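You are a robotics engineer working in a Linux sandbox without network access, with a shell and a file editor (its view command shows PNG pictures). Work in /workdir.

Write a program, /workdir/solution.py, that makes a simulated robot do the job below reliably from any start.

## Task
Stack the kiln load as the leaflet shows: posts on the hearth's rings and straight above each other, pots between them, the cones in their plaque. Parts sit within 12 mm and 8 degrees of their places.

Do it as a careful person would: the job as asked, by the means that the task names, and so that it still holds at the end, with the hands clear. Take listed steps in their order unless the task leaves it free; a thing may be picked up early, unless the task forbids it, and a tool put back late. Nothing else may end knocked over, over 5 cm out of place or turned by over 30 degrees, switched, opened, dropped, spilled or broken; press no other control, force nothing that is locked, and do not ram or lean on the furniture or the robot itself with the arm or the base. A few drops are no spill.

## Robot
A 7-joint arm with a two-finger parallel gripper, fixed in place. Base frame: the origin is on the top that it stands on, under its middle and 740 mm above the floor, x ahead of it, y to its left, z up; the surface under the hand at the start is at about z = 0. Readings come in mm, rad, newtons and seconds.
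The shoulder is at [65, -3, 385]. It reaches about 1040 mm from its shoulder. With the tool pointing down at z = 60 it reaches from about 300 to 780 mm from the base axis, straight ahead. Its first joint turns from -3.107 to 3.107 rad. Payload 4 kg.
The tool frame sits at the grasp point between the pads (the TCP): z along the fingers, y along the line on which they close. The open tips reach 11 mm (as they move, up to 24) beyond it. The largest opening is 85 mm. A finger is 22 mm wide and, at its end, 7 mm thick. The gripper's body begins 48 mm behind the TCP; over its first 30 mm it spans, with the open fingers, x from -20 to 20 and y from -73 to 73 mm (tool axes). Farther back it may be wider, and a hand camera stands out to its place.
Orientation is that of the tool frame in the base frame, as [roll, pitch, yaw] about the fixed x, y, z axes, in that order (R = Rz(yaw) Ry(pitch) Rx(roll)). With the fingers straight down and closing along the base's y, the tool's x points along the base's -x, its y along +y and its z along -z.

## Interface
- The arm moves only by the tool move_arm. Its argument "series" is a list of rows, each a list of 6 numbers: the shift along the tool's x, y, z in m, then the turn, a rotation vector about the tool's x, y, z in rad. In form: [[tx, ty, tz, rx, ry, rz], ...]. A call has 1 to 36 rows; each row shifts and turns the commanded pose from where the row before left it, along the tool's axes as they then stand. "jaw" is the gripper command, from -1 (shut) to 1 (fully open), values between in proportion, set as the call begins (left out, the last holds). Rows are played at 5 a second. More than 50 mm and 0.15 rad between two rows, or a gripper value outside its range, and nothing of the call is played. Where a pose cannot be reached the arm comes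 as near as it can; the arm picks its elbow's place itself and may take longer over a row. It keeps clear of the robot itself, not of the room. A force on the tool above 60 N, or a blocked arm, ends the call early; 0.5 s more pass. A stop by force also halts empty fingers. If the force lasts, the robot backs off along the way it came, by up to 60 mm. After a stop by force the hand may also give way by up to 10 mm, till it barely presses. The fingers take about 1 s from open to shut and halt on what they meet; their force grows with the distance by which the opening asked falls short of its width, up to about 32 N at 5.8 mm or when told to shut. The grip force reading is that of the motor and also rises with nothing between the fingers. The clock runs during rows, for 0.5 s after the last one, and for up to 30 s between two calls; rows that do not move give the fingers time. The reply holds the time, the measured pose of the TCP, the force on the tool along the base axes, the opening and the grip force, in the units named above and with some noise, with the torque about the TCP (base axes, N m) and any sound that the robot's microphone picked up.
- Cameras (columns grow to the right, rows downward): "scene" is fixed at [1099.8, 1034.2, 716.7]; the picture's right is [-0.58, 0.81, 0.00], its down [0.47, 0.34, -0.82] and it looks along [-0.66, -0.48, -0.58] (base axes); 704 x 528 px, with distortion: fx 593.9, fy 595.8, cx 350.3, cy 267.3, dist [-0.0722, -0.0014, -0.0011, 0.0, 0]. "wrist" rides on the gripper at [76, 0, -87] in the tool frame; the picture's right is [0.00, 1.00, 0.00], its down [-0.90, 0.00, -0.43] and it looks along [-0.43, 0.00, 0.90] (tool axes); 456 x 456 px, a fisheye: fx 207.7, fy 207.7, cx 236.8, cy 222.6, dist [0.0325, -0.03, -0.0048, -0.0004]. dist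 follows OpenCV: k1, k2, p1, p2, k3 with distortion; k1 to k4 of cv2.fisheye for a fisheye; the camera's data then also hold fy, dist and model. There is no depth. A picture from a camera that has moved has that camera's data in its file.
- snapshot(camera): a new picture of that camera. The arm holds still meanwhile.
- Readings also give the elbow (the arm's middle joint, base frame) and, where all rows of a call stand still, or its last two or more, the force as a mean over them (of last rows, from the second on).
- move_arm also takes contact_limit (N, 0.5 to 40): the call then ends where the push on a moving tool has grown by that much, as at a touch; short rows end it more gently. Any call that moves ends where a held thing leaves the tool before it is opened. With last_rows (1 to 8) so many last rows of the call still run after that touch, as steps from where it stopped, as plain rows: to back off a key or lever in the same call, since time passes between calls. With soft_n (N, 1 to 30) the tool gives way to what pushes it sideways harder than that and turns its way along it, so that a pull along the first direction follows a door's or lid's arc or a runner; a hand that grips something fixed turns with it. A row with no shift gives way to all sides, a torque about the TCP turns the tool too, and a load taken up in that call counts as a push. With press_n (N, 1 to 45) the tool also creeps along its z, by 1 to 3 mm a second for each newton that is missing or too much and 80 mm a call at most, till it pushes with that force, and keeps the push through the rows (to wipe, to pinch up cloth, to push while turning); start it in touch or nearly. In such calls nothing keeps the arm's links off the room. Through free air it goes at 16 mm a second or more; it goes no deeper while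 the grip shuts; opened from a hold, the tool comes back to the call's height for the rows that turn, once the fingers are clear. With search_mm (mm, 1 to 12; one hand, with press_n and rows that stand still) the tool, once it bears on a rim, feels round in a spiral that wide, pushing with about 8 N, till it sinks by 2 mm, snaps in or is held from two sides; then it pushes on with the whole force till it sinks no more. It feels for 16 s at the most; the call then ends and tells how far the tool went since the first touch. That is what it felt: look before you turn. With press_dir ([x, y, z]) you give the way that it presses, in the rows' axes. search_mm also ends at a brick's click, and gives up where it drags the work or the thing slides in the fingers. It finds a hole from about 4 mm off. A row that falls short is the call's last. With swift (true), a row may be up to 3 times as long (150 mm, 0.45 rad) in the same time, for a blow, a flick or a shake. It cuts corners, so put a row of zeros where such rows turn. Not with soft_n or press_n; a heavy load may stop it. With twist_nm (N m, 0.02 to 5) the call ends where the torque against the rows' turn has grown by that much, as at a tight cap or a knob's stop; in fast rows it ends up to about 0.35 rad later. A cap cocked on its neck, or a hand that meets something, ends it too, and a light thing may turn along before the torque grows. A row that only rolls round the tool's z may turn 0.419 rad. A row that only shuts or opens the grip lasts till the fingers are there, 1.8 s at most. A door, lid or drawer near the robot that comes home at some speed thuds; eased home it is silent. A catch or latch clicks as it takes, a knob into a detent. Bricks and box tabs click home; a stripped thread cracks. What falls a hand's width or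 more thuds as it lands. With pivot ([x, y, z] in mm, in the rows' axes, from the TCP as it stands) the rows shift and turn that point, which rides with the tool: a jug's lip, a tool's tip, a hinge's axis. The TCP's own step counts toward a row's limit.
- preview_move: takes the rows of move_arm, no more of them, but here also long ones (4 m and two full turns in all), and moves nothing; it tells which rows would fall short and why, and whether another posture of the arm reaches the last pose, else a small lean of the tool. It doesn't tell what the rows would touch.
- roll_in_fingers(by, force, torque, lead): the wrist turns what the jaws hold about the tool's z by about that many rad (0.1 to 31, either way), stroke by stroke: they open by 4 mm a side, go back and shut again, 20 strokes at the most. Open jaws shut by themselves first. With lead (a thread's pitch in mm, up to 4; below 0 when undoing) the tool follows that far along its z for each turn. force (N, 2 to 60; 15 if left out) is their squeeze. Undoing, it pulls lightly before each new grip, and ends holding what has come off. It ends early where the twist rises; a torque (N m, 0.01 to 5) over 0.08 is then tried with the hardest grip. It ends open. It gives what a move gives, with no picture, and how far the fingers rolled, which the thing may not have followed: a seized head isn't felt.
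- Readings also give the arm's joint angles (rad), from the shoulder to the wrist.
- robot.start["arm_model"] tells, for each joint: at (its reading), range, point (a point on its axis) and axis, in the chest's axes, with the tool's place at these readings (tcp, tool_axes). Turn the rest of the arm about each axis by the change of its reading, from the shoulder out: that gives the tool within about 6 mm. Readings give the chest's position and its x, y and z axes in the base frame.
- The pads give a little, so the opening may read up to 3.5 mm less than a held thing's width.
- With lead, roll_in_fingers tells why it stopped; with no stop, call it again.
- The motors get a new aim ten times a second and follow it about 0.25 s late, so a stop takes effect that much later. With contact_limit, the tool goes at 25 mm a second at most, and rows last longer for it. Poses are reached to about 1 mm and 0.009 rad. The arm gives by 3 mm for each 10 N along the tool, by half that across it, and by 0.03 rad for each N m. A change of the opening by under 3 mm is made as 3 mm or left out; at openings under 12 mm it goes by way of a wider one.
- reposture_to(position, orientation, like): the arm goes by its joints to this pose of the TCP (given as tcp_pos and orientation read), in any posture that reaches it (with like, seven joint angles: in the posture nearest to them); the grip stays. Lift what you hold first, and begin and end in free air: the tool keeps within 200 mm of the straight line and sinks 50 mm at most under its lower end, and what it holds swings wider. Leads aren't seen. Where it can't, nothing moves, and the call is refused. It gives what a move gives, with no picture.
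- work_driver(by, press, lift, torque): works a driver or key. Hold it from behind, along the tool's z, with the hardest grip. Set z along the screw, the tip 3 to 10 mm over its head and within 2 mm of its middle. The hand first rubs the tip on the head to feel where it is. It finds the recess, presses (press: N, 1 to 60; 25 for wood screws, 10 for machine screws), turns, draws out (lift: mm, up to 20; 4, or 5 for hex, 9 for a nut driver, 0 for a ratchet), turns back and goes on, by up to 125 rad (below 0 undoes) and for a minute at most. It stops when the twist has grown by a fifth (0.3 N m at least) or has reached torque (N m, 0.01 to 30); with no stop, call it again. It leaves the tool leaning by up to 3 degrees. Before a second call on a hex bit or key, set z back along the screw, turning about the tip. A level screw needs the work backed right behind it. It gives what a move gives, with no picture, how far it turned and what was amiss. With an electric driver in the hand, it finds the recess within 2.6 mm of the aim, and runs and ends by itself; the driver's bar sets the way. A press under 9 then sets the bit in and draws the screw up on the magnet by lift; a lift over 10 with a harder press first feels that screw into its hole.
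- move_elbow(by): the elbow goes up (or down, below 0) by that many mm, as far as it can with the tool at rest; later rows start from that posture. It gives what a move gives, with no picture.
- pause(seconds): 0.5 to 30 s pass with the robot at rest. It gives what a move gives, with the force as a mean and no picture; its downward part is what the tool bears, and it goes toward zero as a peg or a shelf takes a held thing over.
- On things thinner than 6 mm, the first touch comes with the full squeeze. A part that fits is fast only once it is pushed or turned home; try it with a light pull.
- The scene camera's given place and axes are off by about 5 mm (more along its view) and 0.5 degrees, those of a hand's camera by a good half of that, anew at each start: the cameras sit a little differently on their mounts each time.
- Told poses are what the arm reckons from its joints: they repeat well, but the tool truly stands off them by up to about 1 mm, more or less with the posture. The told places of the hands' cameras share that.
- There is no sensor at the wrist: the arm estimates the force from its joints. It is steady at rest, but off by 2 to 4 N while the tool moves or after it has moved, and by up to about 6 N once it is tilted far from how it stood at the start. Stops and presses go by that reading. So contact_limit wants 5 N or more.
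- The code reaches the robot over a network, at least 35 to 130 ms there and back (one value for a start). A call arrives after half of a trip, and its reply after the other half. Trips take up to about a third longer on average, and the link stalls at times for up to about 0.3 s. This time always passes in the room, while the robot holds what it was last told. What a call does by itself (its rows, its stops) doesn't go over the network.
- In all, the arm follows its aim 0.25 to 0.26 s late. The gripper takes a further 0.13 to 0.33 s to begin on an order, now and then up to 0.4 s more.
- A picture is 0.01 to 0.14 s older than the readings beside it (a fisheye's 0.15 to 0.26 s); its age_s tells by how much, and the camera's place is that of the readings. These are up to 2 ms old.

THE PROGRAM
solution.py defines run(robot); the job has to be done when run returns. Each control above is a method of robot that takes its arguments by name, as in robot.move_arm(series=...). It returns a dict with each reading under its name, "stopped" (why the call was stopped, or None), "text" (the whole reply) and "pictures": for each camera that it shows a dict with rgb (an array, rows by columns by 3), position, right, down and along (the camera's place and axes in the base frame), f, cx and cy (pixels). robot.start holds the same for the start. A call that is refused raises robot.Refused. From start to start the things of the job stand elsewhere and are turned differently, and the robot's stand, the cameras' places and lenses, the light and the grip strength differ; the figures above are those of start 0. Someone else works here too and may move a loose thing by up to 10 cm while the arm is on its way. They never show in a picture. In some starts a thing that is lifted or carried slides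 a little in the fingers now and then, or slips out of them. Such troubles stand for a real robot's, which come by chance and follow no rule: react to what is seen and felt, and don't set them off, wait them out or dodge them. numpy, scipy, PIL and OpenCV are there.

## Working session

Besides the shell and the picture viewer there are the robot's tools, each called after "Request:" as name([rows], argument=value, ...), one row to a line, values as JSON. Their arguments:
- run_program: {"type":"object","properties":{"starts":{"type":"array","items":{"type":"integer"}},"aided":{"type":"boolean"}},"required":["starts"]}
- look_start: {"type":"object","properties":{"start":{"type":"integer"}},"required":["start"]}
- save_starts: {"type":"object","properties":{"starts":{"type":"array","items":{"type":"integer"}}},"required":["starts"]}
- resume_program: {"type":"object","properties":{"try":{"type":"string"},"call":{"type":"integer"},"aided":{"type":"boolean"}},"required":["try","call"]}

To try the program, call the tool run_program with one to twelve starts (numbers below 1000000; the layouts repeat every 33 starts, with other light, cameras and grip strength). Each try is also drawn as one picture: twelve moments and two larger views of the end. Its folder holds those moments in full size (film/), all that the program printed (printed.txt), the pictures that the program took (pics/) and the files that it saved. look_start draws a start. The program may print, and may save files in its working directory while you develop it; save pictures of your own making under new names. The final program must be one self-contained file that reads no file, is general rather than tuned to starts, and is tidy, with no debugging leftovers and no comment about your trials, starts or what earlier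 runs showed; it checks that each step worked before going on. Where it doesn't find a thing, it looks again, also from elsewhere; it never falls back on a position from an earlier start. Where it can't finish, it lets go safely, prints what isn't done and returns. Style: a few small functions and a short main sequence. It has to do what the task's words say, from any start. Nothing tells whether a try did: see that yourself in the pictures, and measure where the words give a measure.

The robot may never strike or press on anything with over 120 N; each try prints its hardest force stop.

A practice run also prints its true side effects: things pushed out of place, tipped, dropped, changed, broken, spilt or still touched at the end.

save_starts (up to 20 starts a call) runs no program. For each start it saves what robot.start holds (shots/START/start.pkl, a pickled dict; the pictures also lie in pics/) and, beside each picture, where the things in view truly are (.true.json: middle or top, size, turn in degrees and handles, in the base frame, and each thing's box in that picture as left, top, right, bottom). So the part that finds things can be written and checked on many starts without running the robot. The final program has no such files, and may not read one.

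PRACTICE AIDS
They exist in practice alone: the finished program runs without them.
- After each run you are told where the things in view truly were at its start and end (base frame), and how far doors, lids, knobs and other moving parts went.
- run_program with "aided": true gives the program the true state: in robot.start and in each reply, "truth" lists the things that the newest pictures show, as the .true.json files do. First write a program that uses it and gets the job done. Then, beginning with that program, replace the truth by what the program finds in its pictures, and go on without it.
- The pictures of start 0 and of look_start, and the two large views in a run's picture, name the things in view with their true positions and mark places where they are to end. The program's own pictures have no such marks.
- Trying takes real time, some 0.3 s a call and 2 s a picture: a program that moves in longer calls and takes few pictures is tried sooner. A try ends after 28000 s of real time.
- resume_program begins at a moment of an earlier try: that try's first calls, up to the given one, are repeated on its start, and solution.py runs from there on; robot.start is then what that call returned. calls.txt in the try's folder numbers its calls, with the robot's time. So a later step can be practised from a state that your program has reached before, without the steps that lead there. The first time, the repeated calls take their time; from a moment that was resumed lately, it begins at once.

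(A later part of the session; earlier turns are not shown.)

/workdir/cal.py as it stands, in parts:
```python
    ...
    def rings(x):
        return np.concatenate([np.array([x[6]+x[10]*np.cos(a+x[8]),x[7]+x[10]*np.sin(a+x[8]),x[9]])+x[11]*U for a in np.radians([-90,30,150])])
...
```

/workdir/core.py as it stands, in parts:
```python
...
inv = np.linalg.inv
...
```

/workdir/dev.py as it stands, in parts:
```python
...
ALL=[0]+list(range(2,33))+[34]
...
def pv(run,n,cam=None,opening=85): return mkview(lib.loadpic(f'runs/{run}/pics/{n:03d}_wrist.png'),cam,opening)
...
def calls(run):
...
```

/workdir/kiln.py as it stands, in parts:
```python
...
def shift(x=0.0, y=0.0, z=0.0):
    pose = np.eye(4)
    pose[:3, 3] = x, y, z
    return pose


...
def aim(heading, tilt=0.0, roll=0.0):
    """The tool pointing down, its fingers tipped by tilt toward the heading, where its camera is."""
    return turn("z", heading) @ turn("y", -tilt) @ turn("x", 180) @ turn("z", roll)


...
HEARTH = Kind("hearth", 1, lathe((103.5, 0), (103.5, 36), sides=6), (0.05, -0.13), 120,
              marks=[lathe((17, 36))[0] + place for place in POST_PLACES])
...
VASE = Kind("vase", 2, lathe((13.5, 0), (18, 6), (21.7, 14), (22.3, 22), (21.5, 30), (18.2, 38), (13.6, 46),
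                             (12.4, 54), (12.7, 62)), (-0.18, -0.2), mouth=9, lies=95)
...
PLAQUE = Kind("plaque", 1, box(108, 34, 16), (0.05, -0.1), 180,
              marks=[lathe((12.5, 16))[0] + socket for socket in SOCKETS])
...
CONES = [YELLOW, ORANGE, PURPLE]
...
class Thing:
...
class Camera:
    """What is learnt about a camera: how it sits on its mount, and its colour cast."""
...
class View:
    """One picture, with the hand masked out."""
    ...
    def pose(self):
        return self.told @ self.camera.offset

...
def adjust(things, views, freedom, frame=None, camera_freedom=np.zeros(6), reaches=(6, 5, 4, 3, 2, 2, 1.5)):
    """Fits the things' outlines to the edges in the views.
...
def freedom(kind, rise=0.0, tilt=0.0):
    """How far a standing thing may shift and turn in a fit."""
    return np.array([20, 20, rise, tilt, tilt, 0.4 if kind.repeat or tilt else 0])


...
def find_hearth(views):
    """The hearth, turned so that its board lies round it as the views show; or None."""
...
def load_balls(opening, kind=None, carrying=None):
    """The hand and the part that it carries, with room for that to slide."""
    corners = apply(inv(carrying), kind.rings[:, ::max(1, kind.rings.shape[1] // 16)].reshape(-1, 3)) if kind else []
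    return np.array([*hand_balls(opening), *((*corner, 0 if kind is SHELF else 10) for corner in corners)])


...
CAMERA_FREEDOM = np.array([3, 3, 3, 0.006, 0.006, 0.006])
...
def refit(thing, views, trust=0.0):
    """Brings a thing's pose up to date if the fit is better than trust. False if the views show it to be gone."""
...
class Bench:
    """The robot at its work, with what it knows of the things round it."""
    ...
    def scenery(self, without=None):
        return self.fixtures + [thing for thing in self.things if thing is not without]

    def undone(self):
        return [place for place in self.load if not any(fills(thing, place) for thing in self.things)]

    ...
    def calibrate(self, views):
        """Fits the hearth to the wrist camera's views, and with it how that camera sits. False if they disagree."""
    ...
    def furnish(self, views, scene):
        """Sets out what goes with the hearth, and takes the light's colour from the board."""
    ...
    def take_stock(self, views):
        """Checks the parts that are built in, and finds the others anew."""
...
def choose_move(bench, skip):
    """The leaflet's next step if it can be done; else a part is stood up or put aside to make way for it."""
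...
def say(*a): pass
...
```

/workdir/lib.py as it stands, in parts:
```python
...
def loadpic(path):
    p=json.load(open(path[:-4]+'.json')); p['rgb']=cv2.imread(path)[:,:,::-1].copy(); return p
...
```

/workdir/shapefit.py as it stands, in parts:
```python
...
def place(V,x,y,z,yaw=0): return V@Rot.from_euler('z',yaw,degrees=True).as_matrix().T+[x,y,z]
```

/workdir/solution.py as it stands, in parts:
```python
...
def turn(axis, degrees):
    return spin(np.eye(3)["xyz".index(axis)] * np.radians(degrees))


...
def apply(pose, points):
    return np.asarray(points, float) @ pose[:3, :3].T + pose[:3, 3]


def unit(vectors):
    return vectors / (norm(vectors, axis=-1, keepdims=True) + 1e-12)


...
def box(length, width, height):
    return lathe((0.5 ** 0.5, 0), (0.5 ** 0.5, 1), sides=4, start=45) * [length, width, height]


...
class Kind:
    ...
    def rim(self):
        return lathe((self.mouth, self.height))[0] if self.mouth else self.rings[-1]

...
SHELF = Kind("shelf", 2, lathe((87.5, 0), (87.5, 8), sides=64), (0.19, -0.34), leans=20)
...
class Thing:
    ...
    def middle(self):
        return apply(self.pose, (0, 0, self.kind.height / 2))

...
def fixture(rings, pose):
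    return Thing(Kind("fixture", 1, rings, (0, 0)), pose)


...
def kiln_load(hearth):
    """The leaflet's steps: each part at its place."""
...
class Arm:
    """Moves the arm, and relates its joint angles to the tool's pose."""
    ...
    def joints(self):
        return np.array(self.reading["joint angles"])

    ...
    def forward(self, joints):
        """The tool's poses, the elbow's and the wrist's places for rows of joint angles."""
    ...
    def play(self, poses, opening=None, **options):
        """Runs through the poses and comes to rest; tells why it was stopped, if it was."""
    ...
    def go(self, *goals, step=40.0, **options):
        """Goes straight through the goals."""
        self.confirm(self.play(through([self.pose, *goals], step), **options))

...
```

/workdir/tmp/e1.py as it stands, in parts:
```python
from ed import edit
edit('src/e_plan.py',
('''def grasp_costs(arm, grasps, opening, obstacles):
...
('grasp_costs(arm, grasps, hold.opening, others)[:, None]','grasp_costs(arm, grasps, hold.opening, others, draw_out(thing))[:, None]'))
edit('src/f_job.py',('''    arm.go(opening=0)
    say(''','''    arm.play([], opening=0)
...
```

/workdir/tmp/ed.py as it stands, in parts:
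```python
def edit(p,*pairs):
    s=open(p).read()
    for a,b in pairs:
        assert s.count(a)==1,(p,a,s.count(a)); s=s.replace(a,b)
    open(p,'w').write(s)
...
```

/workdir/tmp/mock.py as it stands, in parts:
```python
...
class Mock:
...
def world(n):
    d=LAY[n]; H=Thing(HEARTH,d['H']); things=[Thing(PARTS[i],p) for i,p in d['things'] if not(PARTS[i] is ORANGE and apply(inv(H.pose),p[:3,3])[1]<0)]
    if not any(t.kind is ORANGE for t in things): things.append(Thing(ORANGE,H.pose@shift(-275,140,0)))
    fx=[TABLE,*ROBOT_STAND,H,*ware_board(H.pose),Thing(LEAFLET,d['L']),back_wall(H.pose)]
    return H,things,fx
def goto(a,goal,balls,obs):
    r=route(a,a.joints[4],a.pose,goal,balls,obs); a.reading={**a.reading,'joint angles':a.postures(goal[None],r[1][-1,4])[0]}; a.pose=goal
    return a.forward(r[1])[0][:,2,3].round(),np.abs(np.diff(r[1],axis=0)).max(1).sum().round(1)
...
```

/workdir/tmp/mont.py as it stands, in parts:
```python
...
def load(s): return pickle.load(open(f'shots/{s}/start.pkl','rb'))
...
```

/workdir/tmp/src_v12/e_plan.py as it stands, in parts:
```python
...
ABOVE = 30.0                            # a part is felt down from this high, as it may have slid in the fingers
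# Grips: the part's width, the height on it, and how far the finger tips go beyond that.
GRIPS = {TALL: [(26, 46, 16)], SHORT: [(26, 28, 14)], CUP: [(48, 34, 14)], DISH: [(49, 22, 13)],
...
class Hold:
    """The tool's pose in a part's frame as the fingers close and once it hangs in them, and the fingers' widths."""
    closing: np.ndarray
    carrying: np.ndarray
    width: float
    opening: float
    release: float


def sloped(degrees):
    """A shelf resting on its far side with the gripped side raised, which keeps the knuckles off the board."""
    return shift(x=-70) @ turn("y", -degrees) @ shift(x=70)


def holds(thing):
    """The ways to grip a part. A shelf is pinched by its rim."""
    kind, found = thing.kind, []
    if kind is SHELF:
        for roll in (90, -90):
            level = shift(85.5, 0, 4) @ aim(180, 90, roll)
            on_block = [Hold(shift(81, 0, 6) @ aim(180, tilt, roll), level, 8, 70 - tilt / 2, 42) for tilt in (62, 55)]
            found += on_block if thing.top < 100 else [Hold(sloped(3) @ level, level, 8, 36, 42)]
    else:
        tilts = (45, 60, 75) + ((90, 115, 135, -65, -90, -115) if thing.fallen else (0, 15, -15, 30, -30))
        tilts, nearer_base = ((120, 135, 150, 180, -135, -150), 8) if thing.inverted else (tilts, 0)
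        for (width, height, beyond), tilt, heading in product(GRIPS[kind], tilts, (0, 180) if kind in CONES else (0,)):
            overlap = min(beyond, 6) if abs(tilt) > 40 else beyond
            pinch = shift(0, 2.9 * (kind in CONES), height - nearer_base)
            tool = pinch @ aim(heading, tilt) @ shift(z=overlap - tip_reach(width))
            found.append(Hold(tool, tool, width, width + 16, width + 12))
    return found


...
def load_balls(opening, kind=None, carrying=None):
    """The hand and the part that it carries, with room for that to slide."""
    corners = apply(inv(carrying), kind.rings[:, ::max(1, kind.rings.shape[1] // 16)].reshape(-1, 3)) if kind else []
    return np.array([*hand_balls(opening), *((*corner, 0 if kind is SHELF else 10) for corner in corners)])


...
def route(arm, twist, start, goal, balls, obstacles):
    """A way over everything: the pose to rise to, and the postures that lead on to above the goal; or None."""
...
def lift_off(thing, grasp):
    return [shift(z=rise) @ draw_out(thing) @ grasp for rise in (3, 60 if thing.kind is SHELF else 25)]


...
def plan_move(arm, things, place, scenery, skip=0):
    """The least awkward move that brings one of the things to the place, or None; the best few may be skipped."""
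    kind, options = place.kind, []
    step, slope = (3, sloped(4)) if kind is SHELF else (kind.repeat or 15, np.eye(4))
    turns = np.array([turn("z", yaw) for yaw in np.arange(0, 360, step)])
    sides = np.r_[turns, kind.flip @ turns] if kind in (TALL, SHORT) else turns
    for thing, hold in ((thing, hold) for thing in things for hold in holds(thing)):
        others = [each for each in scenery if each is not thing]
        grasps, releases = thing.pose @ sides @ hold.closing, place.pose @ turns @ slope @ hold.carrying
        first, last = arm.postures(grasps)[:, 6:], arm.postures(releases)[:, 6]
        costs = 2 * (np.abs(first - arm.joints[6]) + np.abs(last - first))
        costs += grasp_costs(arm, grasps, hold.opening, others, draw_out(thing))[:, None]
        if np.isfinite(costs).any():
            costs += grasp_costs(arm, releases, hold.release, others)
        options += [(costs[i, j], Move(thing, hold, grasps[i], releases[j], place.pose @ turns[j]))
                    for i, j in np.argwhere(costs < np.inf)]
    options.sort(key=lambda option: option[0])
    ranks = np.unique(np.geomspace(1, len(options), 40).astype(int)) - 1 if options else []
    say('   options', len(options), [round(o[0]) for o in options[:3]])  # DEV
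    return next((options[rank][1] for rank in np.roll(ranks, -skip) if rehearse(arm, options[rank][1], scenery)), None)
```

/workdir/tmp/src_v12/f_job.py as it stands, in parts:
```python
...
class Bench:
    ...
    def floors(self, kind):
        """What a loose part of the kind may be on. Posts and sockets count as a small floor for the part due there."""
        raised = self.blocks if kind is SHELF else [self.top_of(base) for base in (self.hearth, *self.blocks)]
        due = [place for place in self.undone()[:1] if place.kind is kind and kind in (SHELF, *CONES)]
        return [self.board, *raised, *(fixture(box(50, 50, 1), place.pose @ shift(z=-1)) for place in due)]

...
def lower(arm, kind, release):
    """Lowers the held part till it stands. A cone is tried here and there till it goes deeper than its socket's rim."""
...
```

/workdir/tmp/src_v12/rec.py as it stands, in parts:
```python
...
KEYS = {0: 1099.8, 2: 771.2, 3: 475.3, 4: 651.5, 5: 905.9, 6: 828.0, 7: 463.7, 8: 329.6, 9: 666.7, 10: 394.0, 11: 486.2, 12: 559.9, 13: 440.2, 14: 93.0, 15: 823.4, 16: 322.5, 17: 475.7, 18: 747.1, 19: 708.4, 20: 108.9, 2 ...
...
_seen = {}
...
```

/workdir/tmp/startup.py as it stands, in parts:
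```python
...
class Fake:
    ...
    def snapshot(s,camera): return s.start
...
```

View /workdir/tmp/a.png

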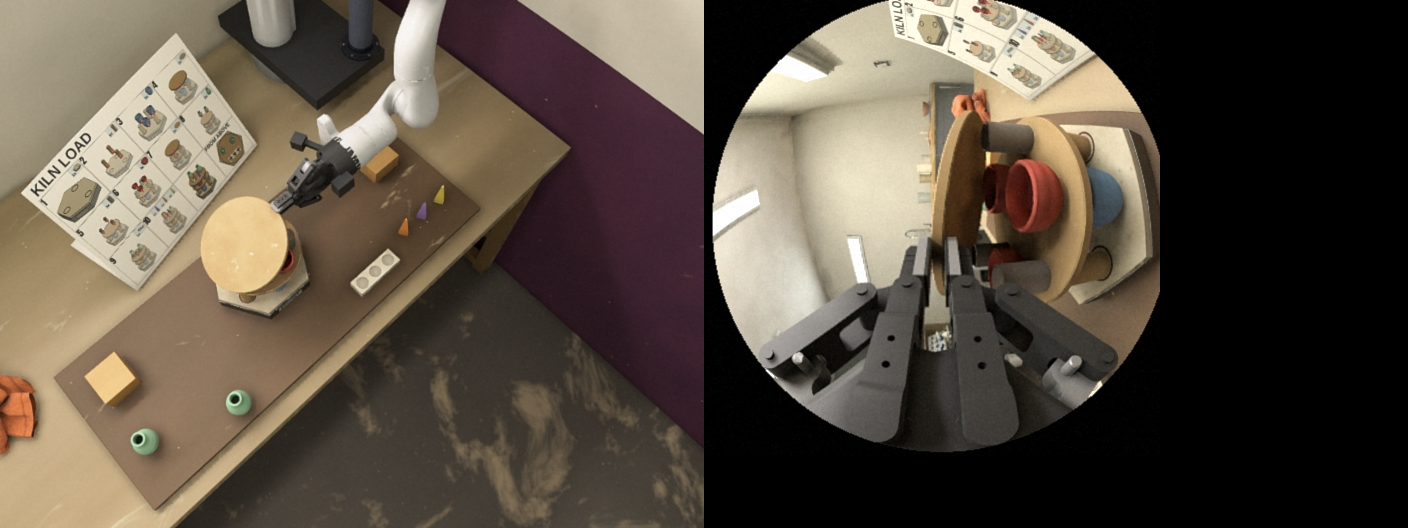

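```bash
cd /workdir && cat tmp/mock.py | head -50; cat > tmp/shelfw.py <<'EOF'
import glob,pickle,numpy as np
W=[]
for f in sorted(glob.glob('runs/02[457]*/calls.pkl')+glob.glob('runs/03[023]*/calls.pkl')):
    fh=open(f,'rb'); w=[]
    while 1:
        try: n,kw,r=pickle.load(fh)
        except EOFError: break
        if n=='reposture_to' and 4<r['gripper_width']<12: w.append(r['gripper_width'])
    if w: W.append((min(w),max(w),f.split('/')[1]))
print(len(W),np.percentile([w[0] for w in W],[0,5,50,100]),np.percentile([w[1] for w in W],[0,50,95,100]),sorted(W,key=lambda w:-w[1])[:5])
EOF
python tmp/shelfw.py
grep -h -A1 -E "^   picture" runs/0{24,25,27,30,32,33}_*/log.txt | grep "refit shelf" | awk '{print}' | grep -E "(108|156)\. *\]$" | sed 's/[][]/ /g' | awk '{d=sqrt($3*$3+$4*$4); if (d>4.5) print d, $0}' | cut -c1-120
```

```text
import sys,warnings; warnings.filterwarnings('ignore')
from dev import *
import kiln
LAY=pickle.load(open('tmp/layouts.pkl','rb'))
class Mock:
    def __init__(s,n): s.start=lib.load(n)
def world(n):
    d=LAY[n]; H=Thing(HEARTH,d['H']); things=[Thing(PARTS[i],p) for i,p in d['things'] if not(PARTS[i] is ORANGE and apply(inv(H.pose),p[:3,3])[1]<0)]
    if not any(t.kind is ORANGE for t in things): things.append(Thing(ORANGE,H.pose@shift(-275,140,0)))
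    fx=[TABLE,*ROBOT_STAND,H,*ware_board(H.pose),Thing(LEAFLET,d['L']),back_wall(H.pose)]
    return H,things,fx
def goto(a,goal,balls,obs):
    r=route(a,a.joints[4],a.pose,goal,balls,obs); a.reading={**a.reading,'joint angles':a.postures(goal[None],r[1][-1,4])[0]}; a.pose=goal
    return a.forward(r[1])[0][:,2,3].round(),np.abs(np.diff(r[1],axis=0)).max(1).sum().round(1)
def line_to(a,goal): a.reading={**a.reading,'joint angles':a.postures(goal[None],a.joints[4])[0]}; a.pose=goal
def sim(n,verbose=False):
    H,things,fx=world(n); a=Arm(Mock(n)); done=[]; t0=time.time(); notes=[]
    rk=[]; kiln.say=lambda *x: rk.append(x[1]) if x[0]=='route' else 0
    cnt=[0]; old=kiln.rehearse
    def reh(*x): cnt[0]+=1; return old(*x)
    kiln.rehearse=reh
    goto(a,H.pose@shift(210,10,260)@aim(45,15),load_balls(85),fx+things)
    for place in kiln_load(H.pose):
        cnt[0]=0; rk.clear(); t1=time.time()
        sp=[t for t in things if t.kind is place.kind and t not in done]
        if place.kind is SHELF: sp=[max(sp,key=lambda t:norm(t.pose[:2,3]))]
        m=plan_move(a,sp,place,fx+things)
        if m is None:
            notes.append(f'FAIL {place.kind.name}'); t=next(t for t in things if t.kind is place.kind and t not in done); t.pose=place.pose; done.append(t); continue
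        others=[t for t in fx+things if t is not m.thing]; near,hover=way_out(m.grasp); rel=m.release
        r1=goto(a,hover,load_balls(max(a.width,m.hold.opening)),fx+things); line_to(a,m.grasp); q1=a.joints; line_to(a,lift_off(m.thing,m.grasp)[-1])
        r2=goto(a,shift(z=ABOVE)@rel,load_balls(m.hold.width,place.kind,m.hold.carrying),others); line_to(a,rel); q2=a.joints; line_to(a,way_out(rel)[-1])
        a.reading['gripper_width']=m.hold.release
        g1=gaps(np.array([m.grasp,near]),hand_balls(m.hold.opening),others).min(); g2=gaps(np.array([rel,way_out(rel)[0]]),hand_balls(m.hold.release),others).min()
        line=f"{place.kind.name} at {m.thing.pose[:2,3].round()} tilt {180-lean(m.grasp):.0f}/{180-lean(rel):.0f} az {(bearing(m.grasp[:3,2])+180-bearing(H.pose[:3,0]))%360:.0f}/{(bearing(rel[:3,2])+180-bearing(H.pose[:3,0]))%360:.0f} gap {g1:.0f}/{g2:.0f} tries {cnt[0]} r{rk[-2:]} {r2[0] if place.kind is SHELF else ''}"
        if verbose: print(line,f'w {m.hold.width} {r1} {r2}',q1,q2,f'{time.time()-t1:.1f}s',flush=True)
        elif cnt[0]>1 or (min(g1,g2)<5 and place.kind not in CONES+[PLAQUE]) or place.kind is SHELF or 180-lean(rel)>40: notes.append(line)
        m.thing.pose=m.goal; done.append(m.thing)
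    kiln.rehearse=old
    print(n,f'{time.time()-t0:.0f}s','; '.join(notes),flush=True)
if __name__=='__main__':
    for n in sys.argv[1:]: sim(int(n),len(sys.argv)==2)
65 [7.9 7.9 8.  8.2] [7.9 8.  8.2 8.2] [(8.2, 8.2, '024_start2008'), (8.2, 8.2, '025_start2017'), (8.2, 8.2, '027_start2026'), (8.2, 8.2, '027_start2031'), (8.2, 8.2, '027_start2034')]
5.55922    refit shelf   2.43 -5.    0.    0.0  0.83 0.8  1.     452.8  393.94 156.   
7.72675    refit shelf   3.25 -7.01  0.    0.0  0.9 0.9 1.    402.52 392.65 108.   
5.4632    refit shelf  -2.01  5.08  0.    0.0  0.9 0.8 1.    447.54 306.17 156.   
8.91027    refit shelf  7.17 5.29 0.    0.0  0.9  0.94 1.     408.16 356.7  108.   
5.49351    refit shelf  5.45 0.69 0.    0.0  0.9  0.93 1.     406.44 352.1  156.   
7.54875    refit shelf  0.94 7.49 0.    0.0  0.96 0.71 1.     451.29 309.34 156.   
6.41935    refit shelf  1.84 6.15 0.    0.0  0.91 0.94 1.     453.14 307.3  156.   
7.56324    refit shelf   7.49 -1.05  0.    0.0  0.89 0.92 1.     457.46 400.37 108.   
9.33703    refit shelf   5.41 -7.61  0.    0.0  0.89 0.91 1.     455.14 392.04 108.   
4.69004    refit shelf   3.74 -2.83  0.    0.0  0.88 0.91 1.     453.46 396.82 156.   
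5.60201    refit shelf   3.48 -4.39  0.    0.0  0.92 0.85 1.     451.48 394.97 156.   
6.48353    refit shelf   6.44 -0.75  0.    0.0  0.9  0.93 1.     456.77 400.33 108.   
5.13982    refit shelf   4.41 -2.64  0.    0.0  0.84 0.94 1.     453.28 396.45 156.   
7.74506    refit shelf  7.74 0.28 0.    0.0  0.9  0.93 1.     408.67 351.61 108.   
6.75572    refit shelf  0.94 6.69 0.    0.0  0.95 0.74 1.     451.17 308.74 156.   
10.0104    refit shelf  10.01  0.09  0.    0.0  0.94 0.95 1.     460.12 401.27 108.   
6.2947    refit shelf   0.43 -6.28  0.    0.0  0.88 0.91 1.     399.86 394.81 156.   
6.25454    refit shelf  -2.53  5.72  0.    0.0  0.92 0.92 1.     446.99 306.36 156.   
5.06451    refit shelf  0.67 5.02 0.    0.0  0.91 0.94 1.     451.26 306.15 156.   
5.65001    refit shelf  -1.25  5.51  0.    0.0  0.93 0.62 1.     448.35 304.87 156.   
6.86662    refit shelf  6.81 0.88 0.    0.0  0.78 0.76 1.     456.57 402.75 156.   
```

```bash
cd /workdir && cat > tmp/s2067.py <<'EOF'
import sys; sys.path.insert(0,'tmp')
from mock import *
R='034_start2067'; kiln.say=lambda *a:0
b=Bench(Mock(2067%33)); cam=b.camera
V=lambda *ns,o=85:[pv(R,n,cam,o) for n in ns]
vs=V(0,9,14,19,24); sc=View(lib.loadpic(f'runs/{R}/pics/000_scene.png'),Camera())
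b.hearth=find_hearth([sc]); print(b.calibrate(vs)); b.furnish(vs,sc); b.take_stock(vs)
adjust([b.hearth,*(t for t in b.things if t.upright)],vs,freedom(HEARTH),camera_freedom=CAMERA_FREEDOM,reaches=(3,2,2,1.5,1.5)); b.furnish(vs,sc)
print(b.hearth.pose[:3,3])
rest=[t for t in b.things if t.kind in (VASE,PLAQUE,*CONES)]
b.things=[Thing(p.kind,p.pose) for p in b.load[:14]]+rest
kiln.say=lambda *a: print(*a) if 'guess' not in a[0] or 'shelf' in a[1] else 0
print(refit(b.things[13],V(353)))
b.take_stock(V(358,362,366,371)); print(len(b.things),[p.kind.name for p in b.undone()])
goto(b.arm,b.hearth.pose@shift(210,10,260)@aim(45,15),load_balls(85),b.scenery())
try: m=choose_move(b,0); print(m.thing.kind.name,m.goal[:3,3])
except Trouble as t: print(t)
EOF
OMP_NUM_THREADS=1 python tmp/s2067.py 2>&1 | cut -c1-150 | uniq -c
```

```text
      1 True
      1 [448.94 399.33  12.  ]
      1    refit shelf [-0.62  0.17  0.  ] 0.0 [0.09 0.91 1.  ] [448.32 399.5  156.  ]
      1 False
      1    refit shelf [ 0.27 -0.72  0.  ] 0.0 [0.14 0.78 2.91] [449.21 398.61 156.  ]
      1       guess shelf standing [468.76 395.42 159.  ] 0 0.86
      1    found shelf [468.76 395.42 159.  ] 0 0.86
      1    found vase [821.47 512.26  43.  ] 0 0.9
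      1    found vase [652.16 575.03  43.  ] 0 0.9
      1    found yellow cone [ 63.72 538.79  42.  ] 0 0.61
      1    found orange cone [174.16 538.85  42.  ] 0 0.69
      1    found purple cone [118.88 539.12  42.  ] 0 0.7
      1    found plaque [284.46 564.17  20.  ] 0 0.85
      1 20 ['shelf', 'vase', 'vase', 'plaque', 'yellow cone', 'orange cone', 'purple cone']
      1 STEP shelf [448.94 399.33 156.  ] 1 1 1
      1    options 0 []
      1 no shelf was found that can be brought to its place
```

```bash
cd /workdir && python - <<'EOF'
from ed import edit
edit('src/e_plan.py',
('''    corners = apply(inv(carrying), kind.rings[:, ::max(1, kind.rings.shape[1] // 16)].reshape(-1, 3)) if kind else []
''','''    corners = kind.rings[:, ::max(1, kind.rings.shape[1] // 16)].reshape(-1, 3) if kind else []
    if kind is SHELF:
        corners = np.r_[corners, apply(DROOPING, corners)]
    corners = apply(inv(carrying), corners) if kind else []
'''),
('''# Grips: the part's''','''DROOPING = shift(x=65) @ turn("y", -35) @ shift(x=-87.5)        # a shelf that has slid out to the finger tips
# Grips: the part's'''))
EOF
./build.sh && cp tmp/final_v12.py solution.py
cat > tmp/reseat.py <<'EOF'
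import sys; sys.path.insert(0,'tmp')
from mock import *
kiln.say=lambda *a:0; H0=kiln.holds
def at_depth(d):
    def h(t):
        return [Hold(sloped(3)@l,l,8,36,42) for l in (shift(d,0,4)@aim(180,90,r) for r in (90,-90))]
    return h
for n in ALL[int(sys.argv[1])::2]:
    H,things,fx=world(n); a=Arm(Mock(n)); load=kiln_load(H.pose); out=[]
    for k in (6,13):
        loose=list(things)
        for p in load[:k]:
            c=[t for t in loose if t.kind is p.kind]; loose.remove(max(c,key=lambda t:norm(t.middle)) if p.kind is SHELF else c[0])
        built=[Thing(p.kind,p.pose) for p in load[:k]]; sh=max((t for t in loose if t.kind is SHELF),key=lambda t:norm(t.middle))
        goto(a,H.pose@shift(0,-20,260)@aim(90,0),load_balls(85),fx+built+loose)
        kiln.holds=H0; m=plan_move(a,[sh],load[k],fx+built+loose)
        if m is None: out.append('FAIL'); continue
        r=route(a,a.joints[4],lift_off(sh,m.grasp)[-1],shift(z=ABOVE)@m.release,load_balls(8,SHELF,m.hold.carrying),fx+built+[t for t in loose if t is not sh])
        out.append(f"| z{a.forward(r[1])[0][:,2,3].round().astype(int) if r else None}")
        u=unit(m.release[:3,2]*[1,1,0])
        for s in (10,14,18,22):
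            sh.pose=shift(*u*s)@m.goal; got='-'
            for d in (85.5,90,95,100):
                kiln.holds=at_depth(d)
                if plan_move(a,[sh],load[k],fx+built+loose): got=round(d-85.5); break
            out.append(got)
    print(n,*out,flush=True)
EOF
export OMP_NUM_THREADS=1; (timeout 570 python tmp/reseat.py 0 & timeout 570 python tmp/reseat.py 1; wait)
```

```text
2 | z[262 268 253] 0 0 4 4 | z[299 362 351] 4 10 10 14
0 | z[262 268 253] 0 0 4 4 | z[299 362 355] 4 10 10 14
4 | z[274 280 263] 0 0 0 4 | z[307 334 300] 4 4 4 10
3 | z[299 375 339] 0 0 4 4 | z[274 309 302] 4 10 0 14
6 | z[262 268 253] 0 0 4 4 | z[299 362 351] 4 10 10 14
5 | z[262 268 253] 0 0 4 4 | z[299 362 351] 4 10 10 14
7 | z[262 268 253] 0 0 4 4 | z[299 362 351] 4 10 10 14
8 | z[262 268 253] 0 0 4 4 | z[299 362 351] 4 10 10 14
9 | z[262 268 253] 0 0 4 4 | z[299 362 351] 4 10 10 14
10 | z[288 366 343] 0 0 4 4 | z[299 362 362] 4 10 10 14
11 | z[262 268 253] 0 0 4 4 | z[299 362 351] 4 10 10 14
12 | z[262 268 253] 0 0 4 4 | z[299 362 356] 4 10 10 14
13 | z[300 365 338] 0 0 4 4 | z[299 368 376] 4 10 10 14
14 | z[300 365 338] 0 0 4 4 | z[299 368 376] 4 10 10 14
15 | z[262 274 280] 0 0 0 4 | z[274 289 306] 0 4 10 10
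17 | z[262 268 253] 0 0 4 4 | z[299 362 351] 4 10 10 14
16 | z[262 268 253] 0 0 4 4 | z[299 362 353] 4 10 10 14
18 | z[262 268 253] 0 0 4 4 | z[299 362 351] 4 10 10 14
19 | z[262 268 253] 0 0 4 4 | z[299 362 362] 4 10 10 14
21 | z[262 268 253] 0 0 4 4 | z[299 362 351] 4 10 10 14
20 | z[262 268 253] 0 0 4 4 | z[299 362 351] 4 10 10 14
23 | z[294 366 333] 0 0 4 4 | z[299 362 351] 4 10 10 14
22 | z[293 366 333] 0 0 4 4 | z[299 362 351] 4 10 10 14
25 | z[262 268 253] 0 0 4 4 | z[299 362 351] 4 10 10 14
24 | z[262 268 253] 0 0 4 4 | z[299 362 351] 4 10 10 14
27 | z[298 367 338] 0 0 4 4 | z[299 368 376] 4 10 10 14
29 | z[274 280 263] 0 0 0 4 | z[307 334 300] 4 4 4 10
26 | z[262 268 253] 0 0 4 4 | z[299 362 351] 4 10 10 14
31 | z[294 384 344] 0 0 4 4 | z[291 321 300] 4 10 10 14
28 | z[288 367 333] 0 0 4 4 | z[299 362 351] 4 10 10 14
34 | z[297 366 333] 0 0 4 4 | z[299 362 351] 4 10 10 14
30 | z[262 268 253] 0 0 4 4 | z[299 362 370] 4 10 10 14
32 | z[274 280 263] 0 0 0 4 | z[307 334 300] 4 4 4 10
```

```bash
cd /workdir && python - <<'EOF'
from ed import edit
edit('src/e_plan.py',
('''    release: float

''','''    release: float
    cost: float = 0.0

'''),
('''    """The ways to grip a part. A shelf is pinched by its rim."""''',
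 '''    """The ways to grip a part. A shelf is pinched by its rim; on posts less deeply, if the pots leave no room."""'''),
('''            found += on_block if thing.top < 100 else [Hold(sloped(3) @ level, level, 8, 36, 42)]
''','''            on_posts = [Hold(sloped(3) @ shift(less) @ level, shift(less) @ level, 8, 36, 42, 200 * less)
                        for less in (0, 5, 10, 15)]
            found += on_block if thing.top < 100 else on_posts
'''),
('''        costs = 2 * (np.abs(first''','''        costs = hold.cost + 2 * (np.abs(first'''))
edit('src/f_job.py',('fixture(box(50, 50, 1), place.pose @ shift(z=-1))','fixture(box(50, 50, 0.1), place.pose)'))
EOF
cat > tmp/rec_shallow.py <<'EOF'


SHALLOW = {0: (10, 21), 2: (14, 18), 3: (18, 14), 4: (21, 10), 13: (20, 20), 15: (16, 16), 29: (22, 22), 10: (12, 23)}
class Enough(Exception): pass
def truth(bench, tag):
    for t in bench.robot.snapshot(camera='scene').get('truth', []):
        if abs(t['centre'][2] - bench.undone()[0].middle[2]) < 400 and t['centre'][2] > 60 and (tag == 'end' or 'shelf' in t['name']):
            say('   TRUE', tag, t['name'], (apply(inv(bench.hearth.pose), t['centre'])).round(), t['tilt'])
def DROP(bench, move, when):
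    n = {v: k for k, v in KEYS.items()}.get(round(float(bench.robot.start['pictures']['scene']['position'][0]), 1))
    arm = bench.arm
    if move.thing.kind is not SHELF or when != 'carried': return
    level = int(move.goal[2, 3] > 130)
    if level in _seen:
        say('   AGAIN width', arm.width, 'cost', move.hold.cost); truth(bench, 'again'); return
    _seen[level] = s = SHALLOW[n][level]; top = arm.pose
    lower(arm, SHELF, move.release); arm.go(opening=42)
    arm.go(move.goal @ sloped(3) @ shift(s) @ move.hold.carrying); arm.play([], opening=0)
    say('   SHALLOW', s, 'shut', arm.width)
    arm.go(shift(z=25) @ arm.pose, step=15); say('   up 25', arm.width)
    arm.go(top); arm.play([arm.pose] * 5); say('   up', arm.pose[2, 3], arm.width, arm.reading['grip_force']); truth(bench, 'held')
_choose = choose_move
def choose_move(bench, skip):
    if len(bench.undone()) <= 6: truth(bench, 'end'); raise Enough
    return _choose(bench, skip)
_run2 = _run
def run(robot):
    try: _run2(robot)
    except Enough: print('enough')
    except Exception:
        import traceback; say(traceback.format_exc()); print('CRASH')
EOF
./build.sh && cat tmp/rec_shallow.py >> solution.py && python -c "import ast;ast.parse(open('solution.py').read())"
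```

```text
(no output)
```

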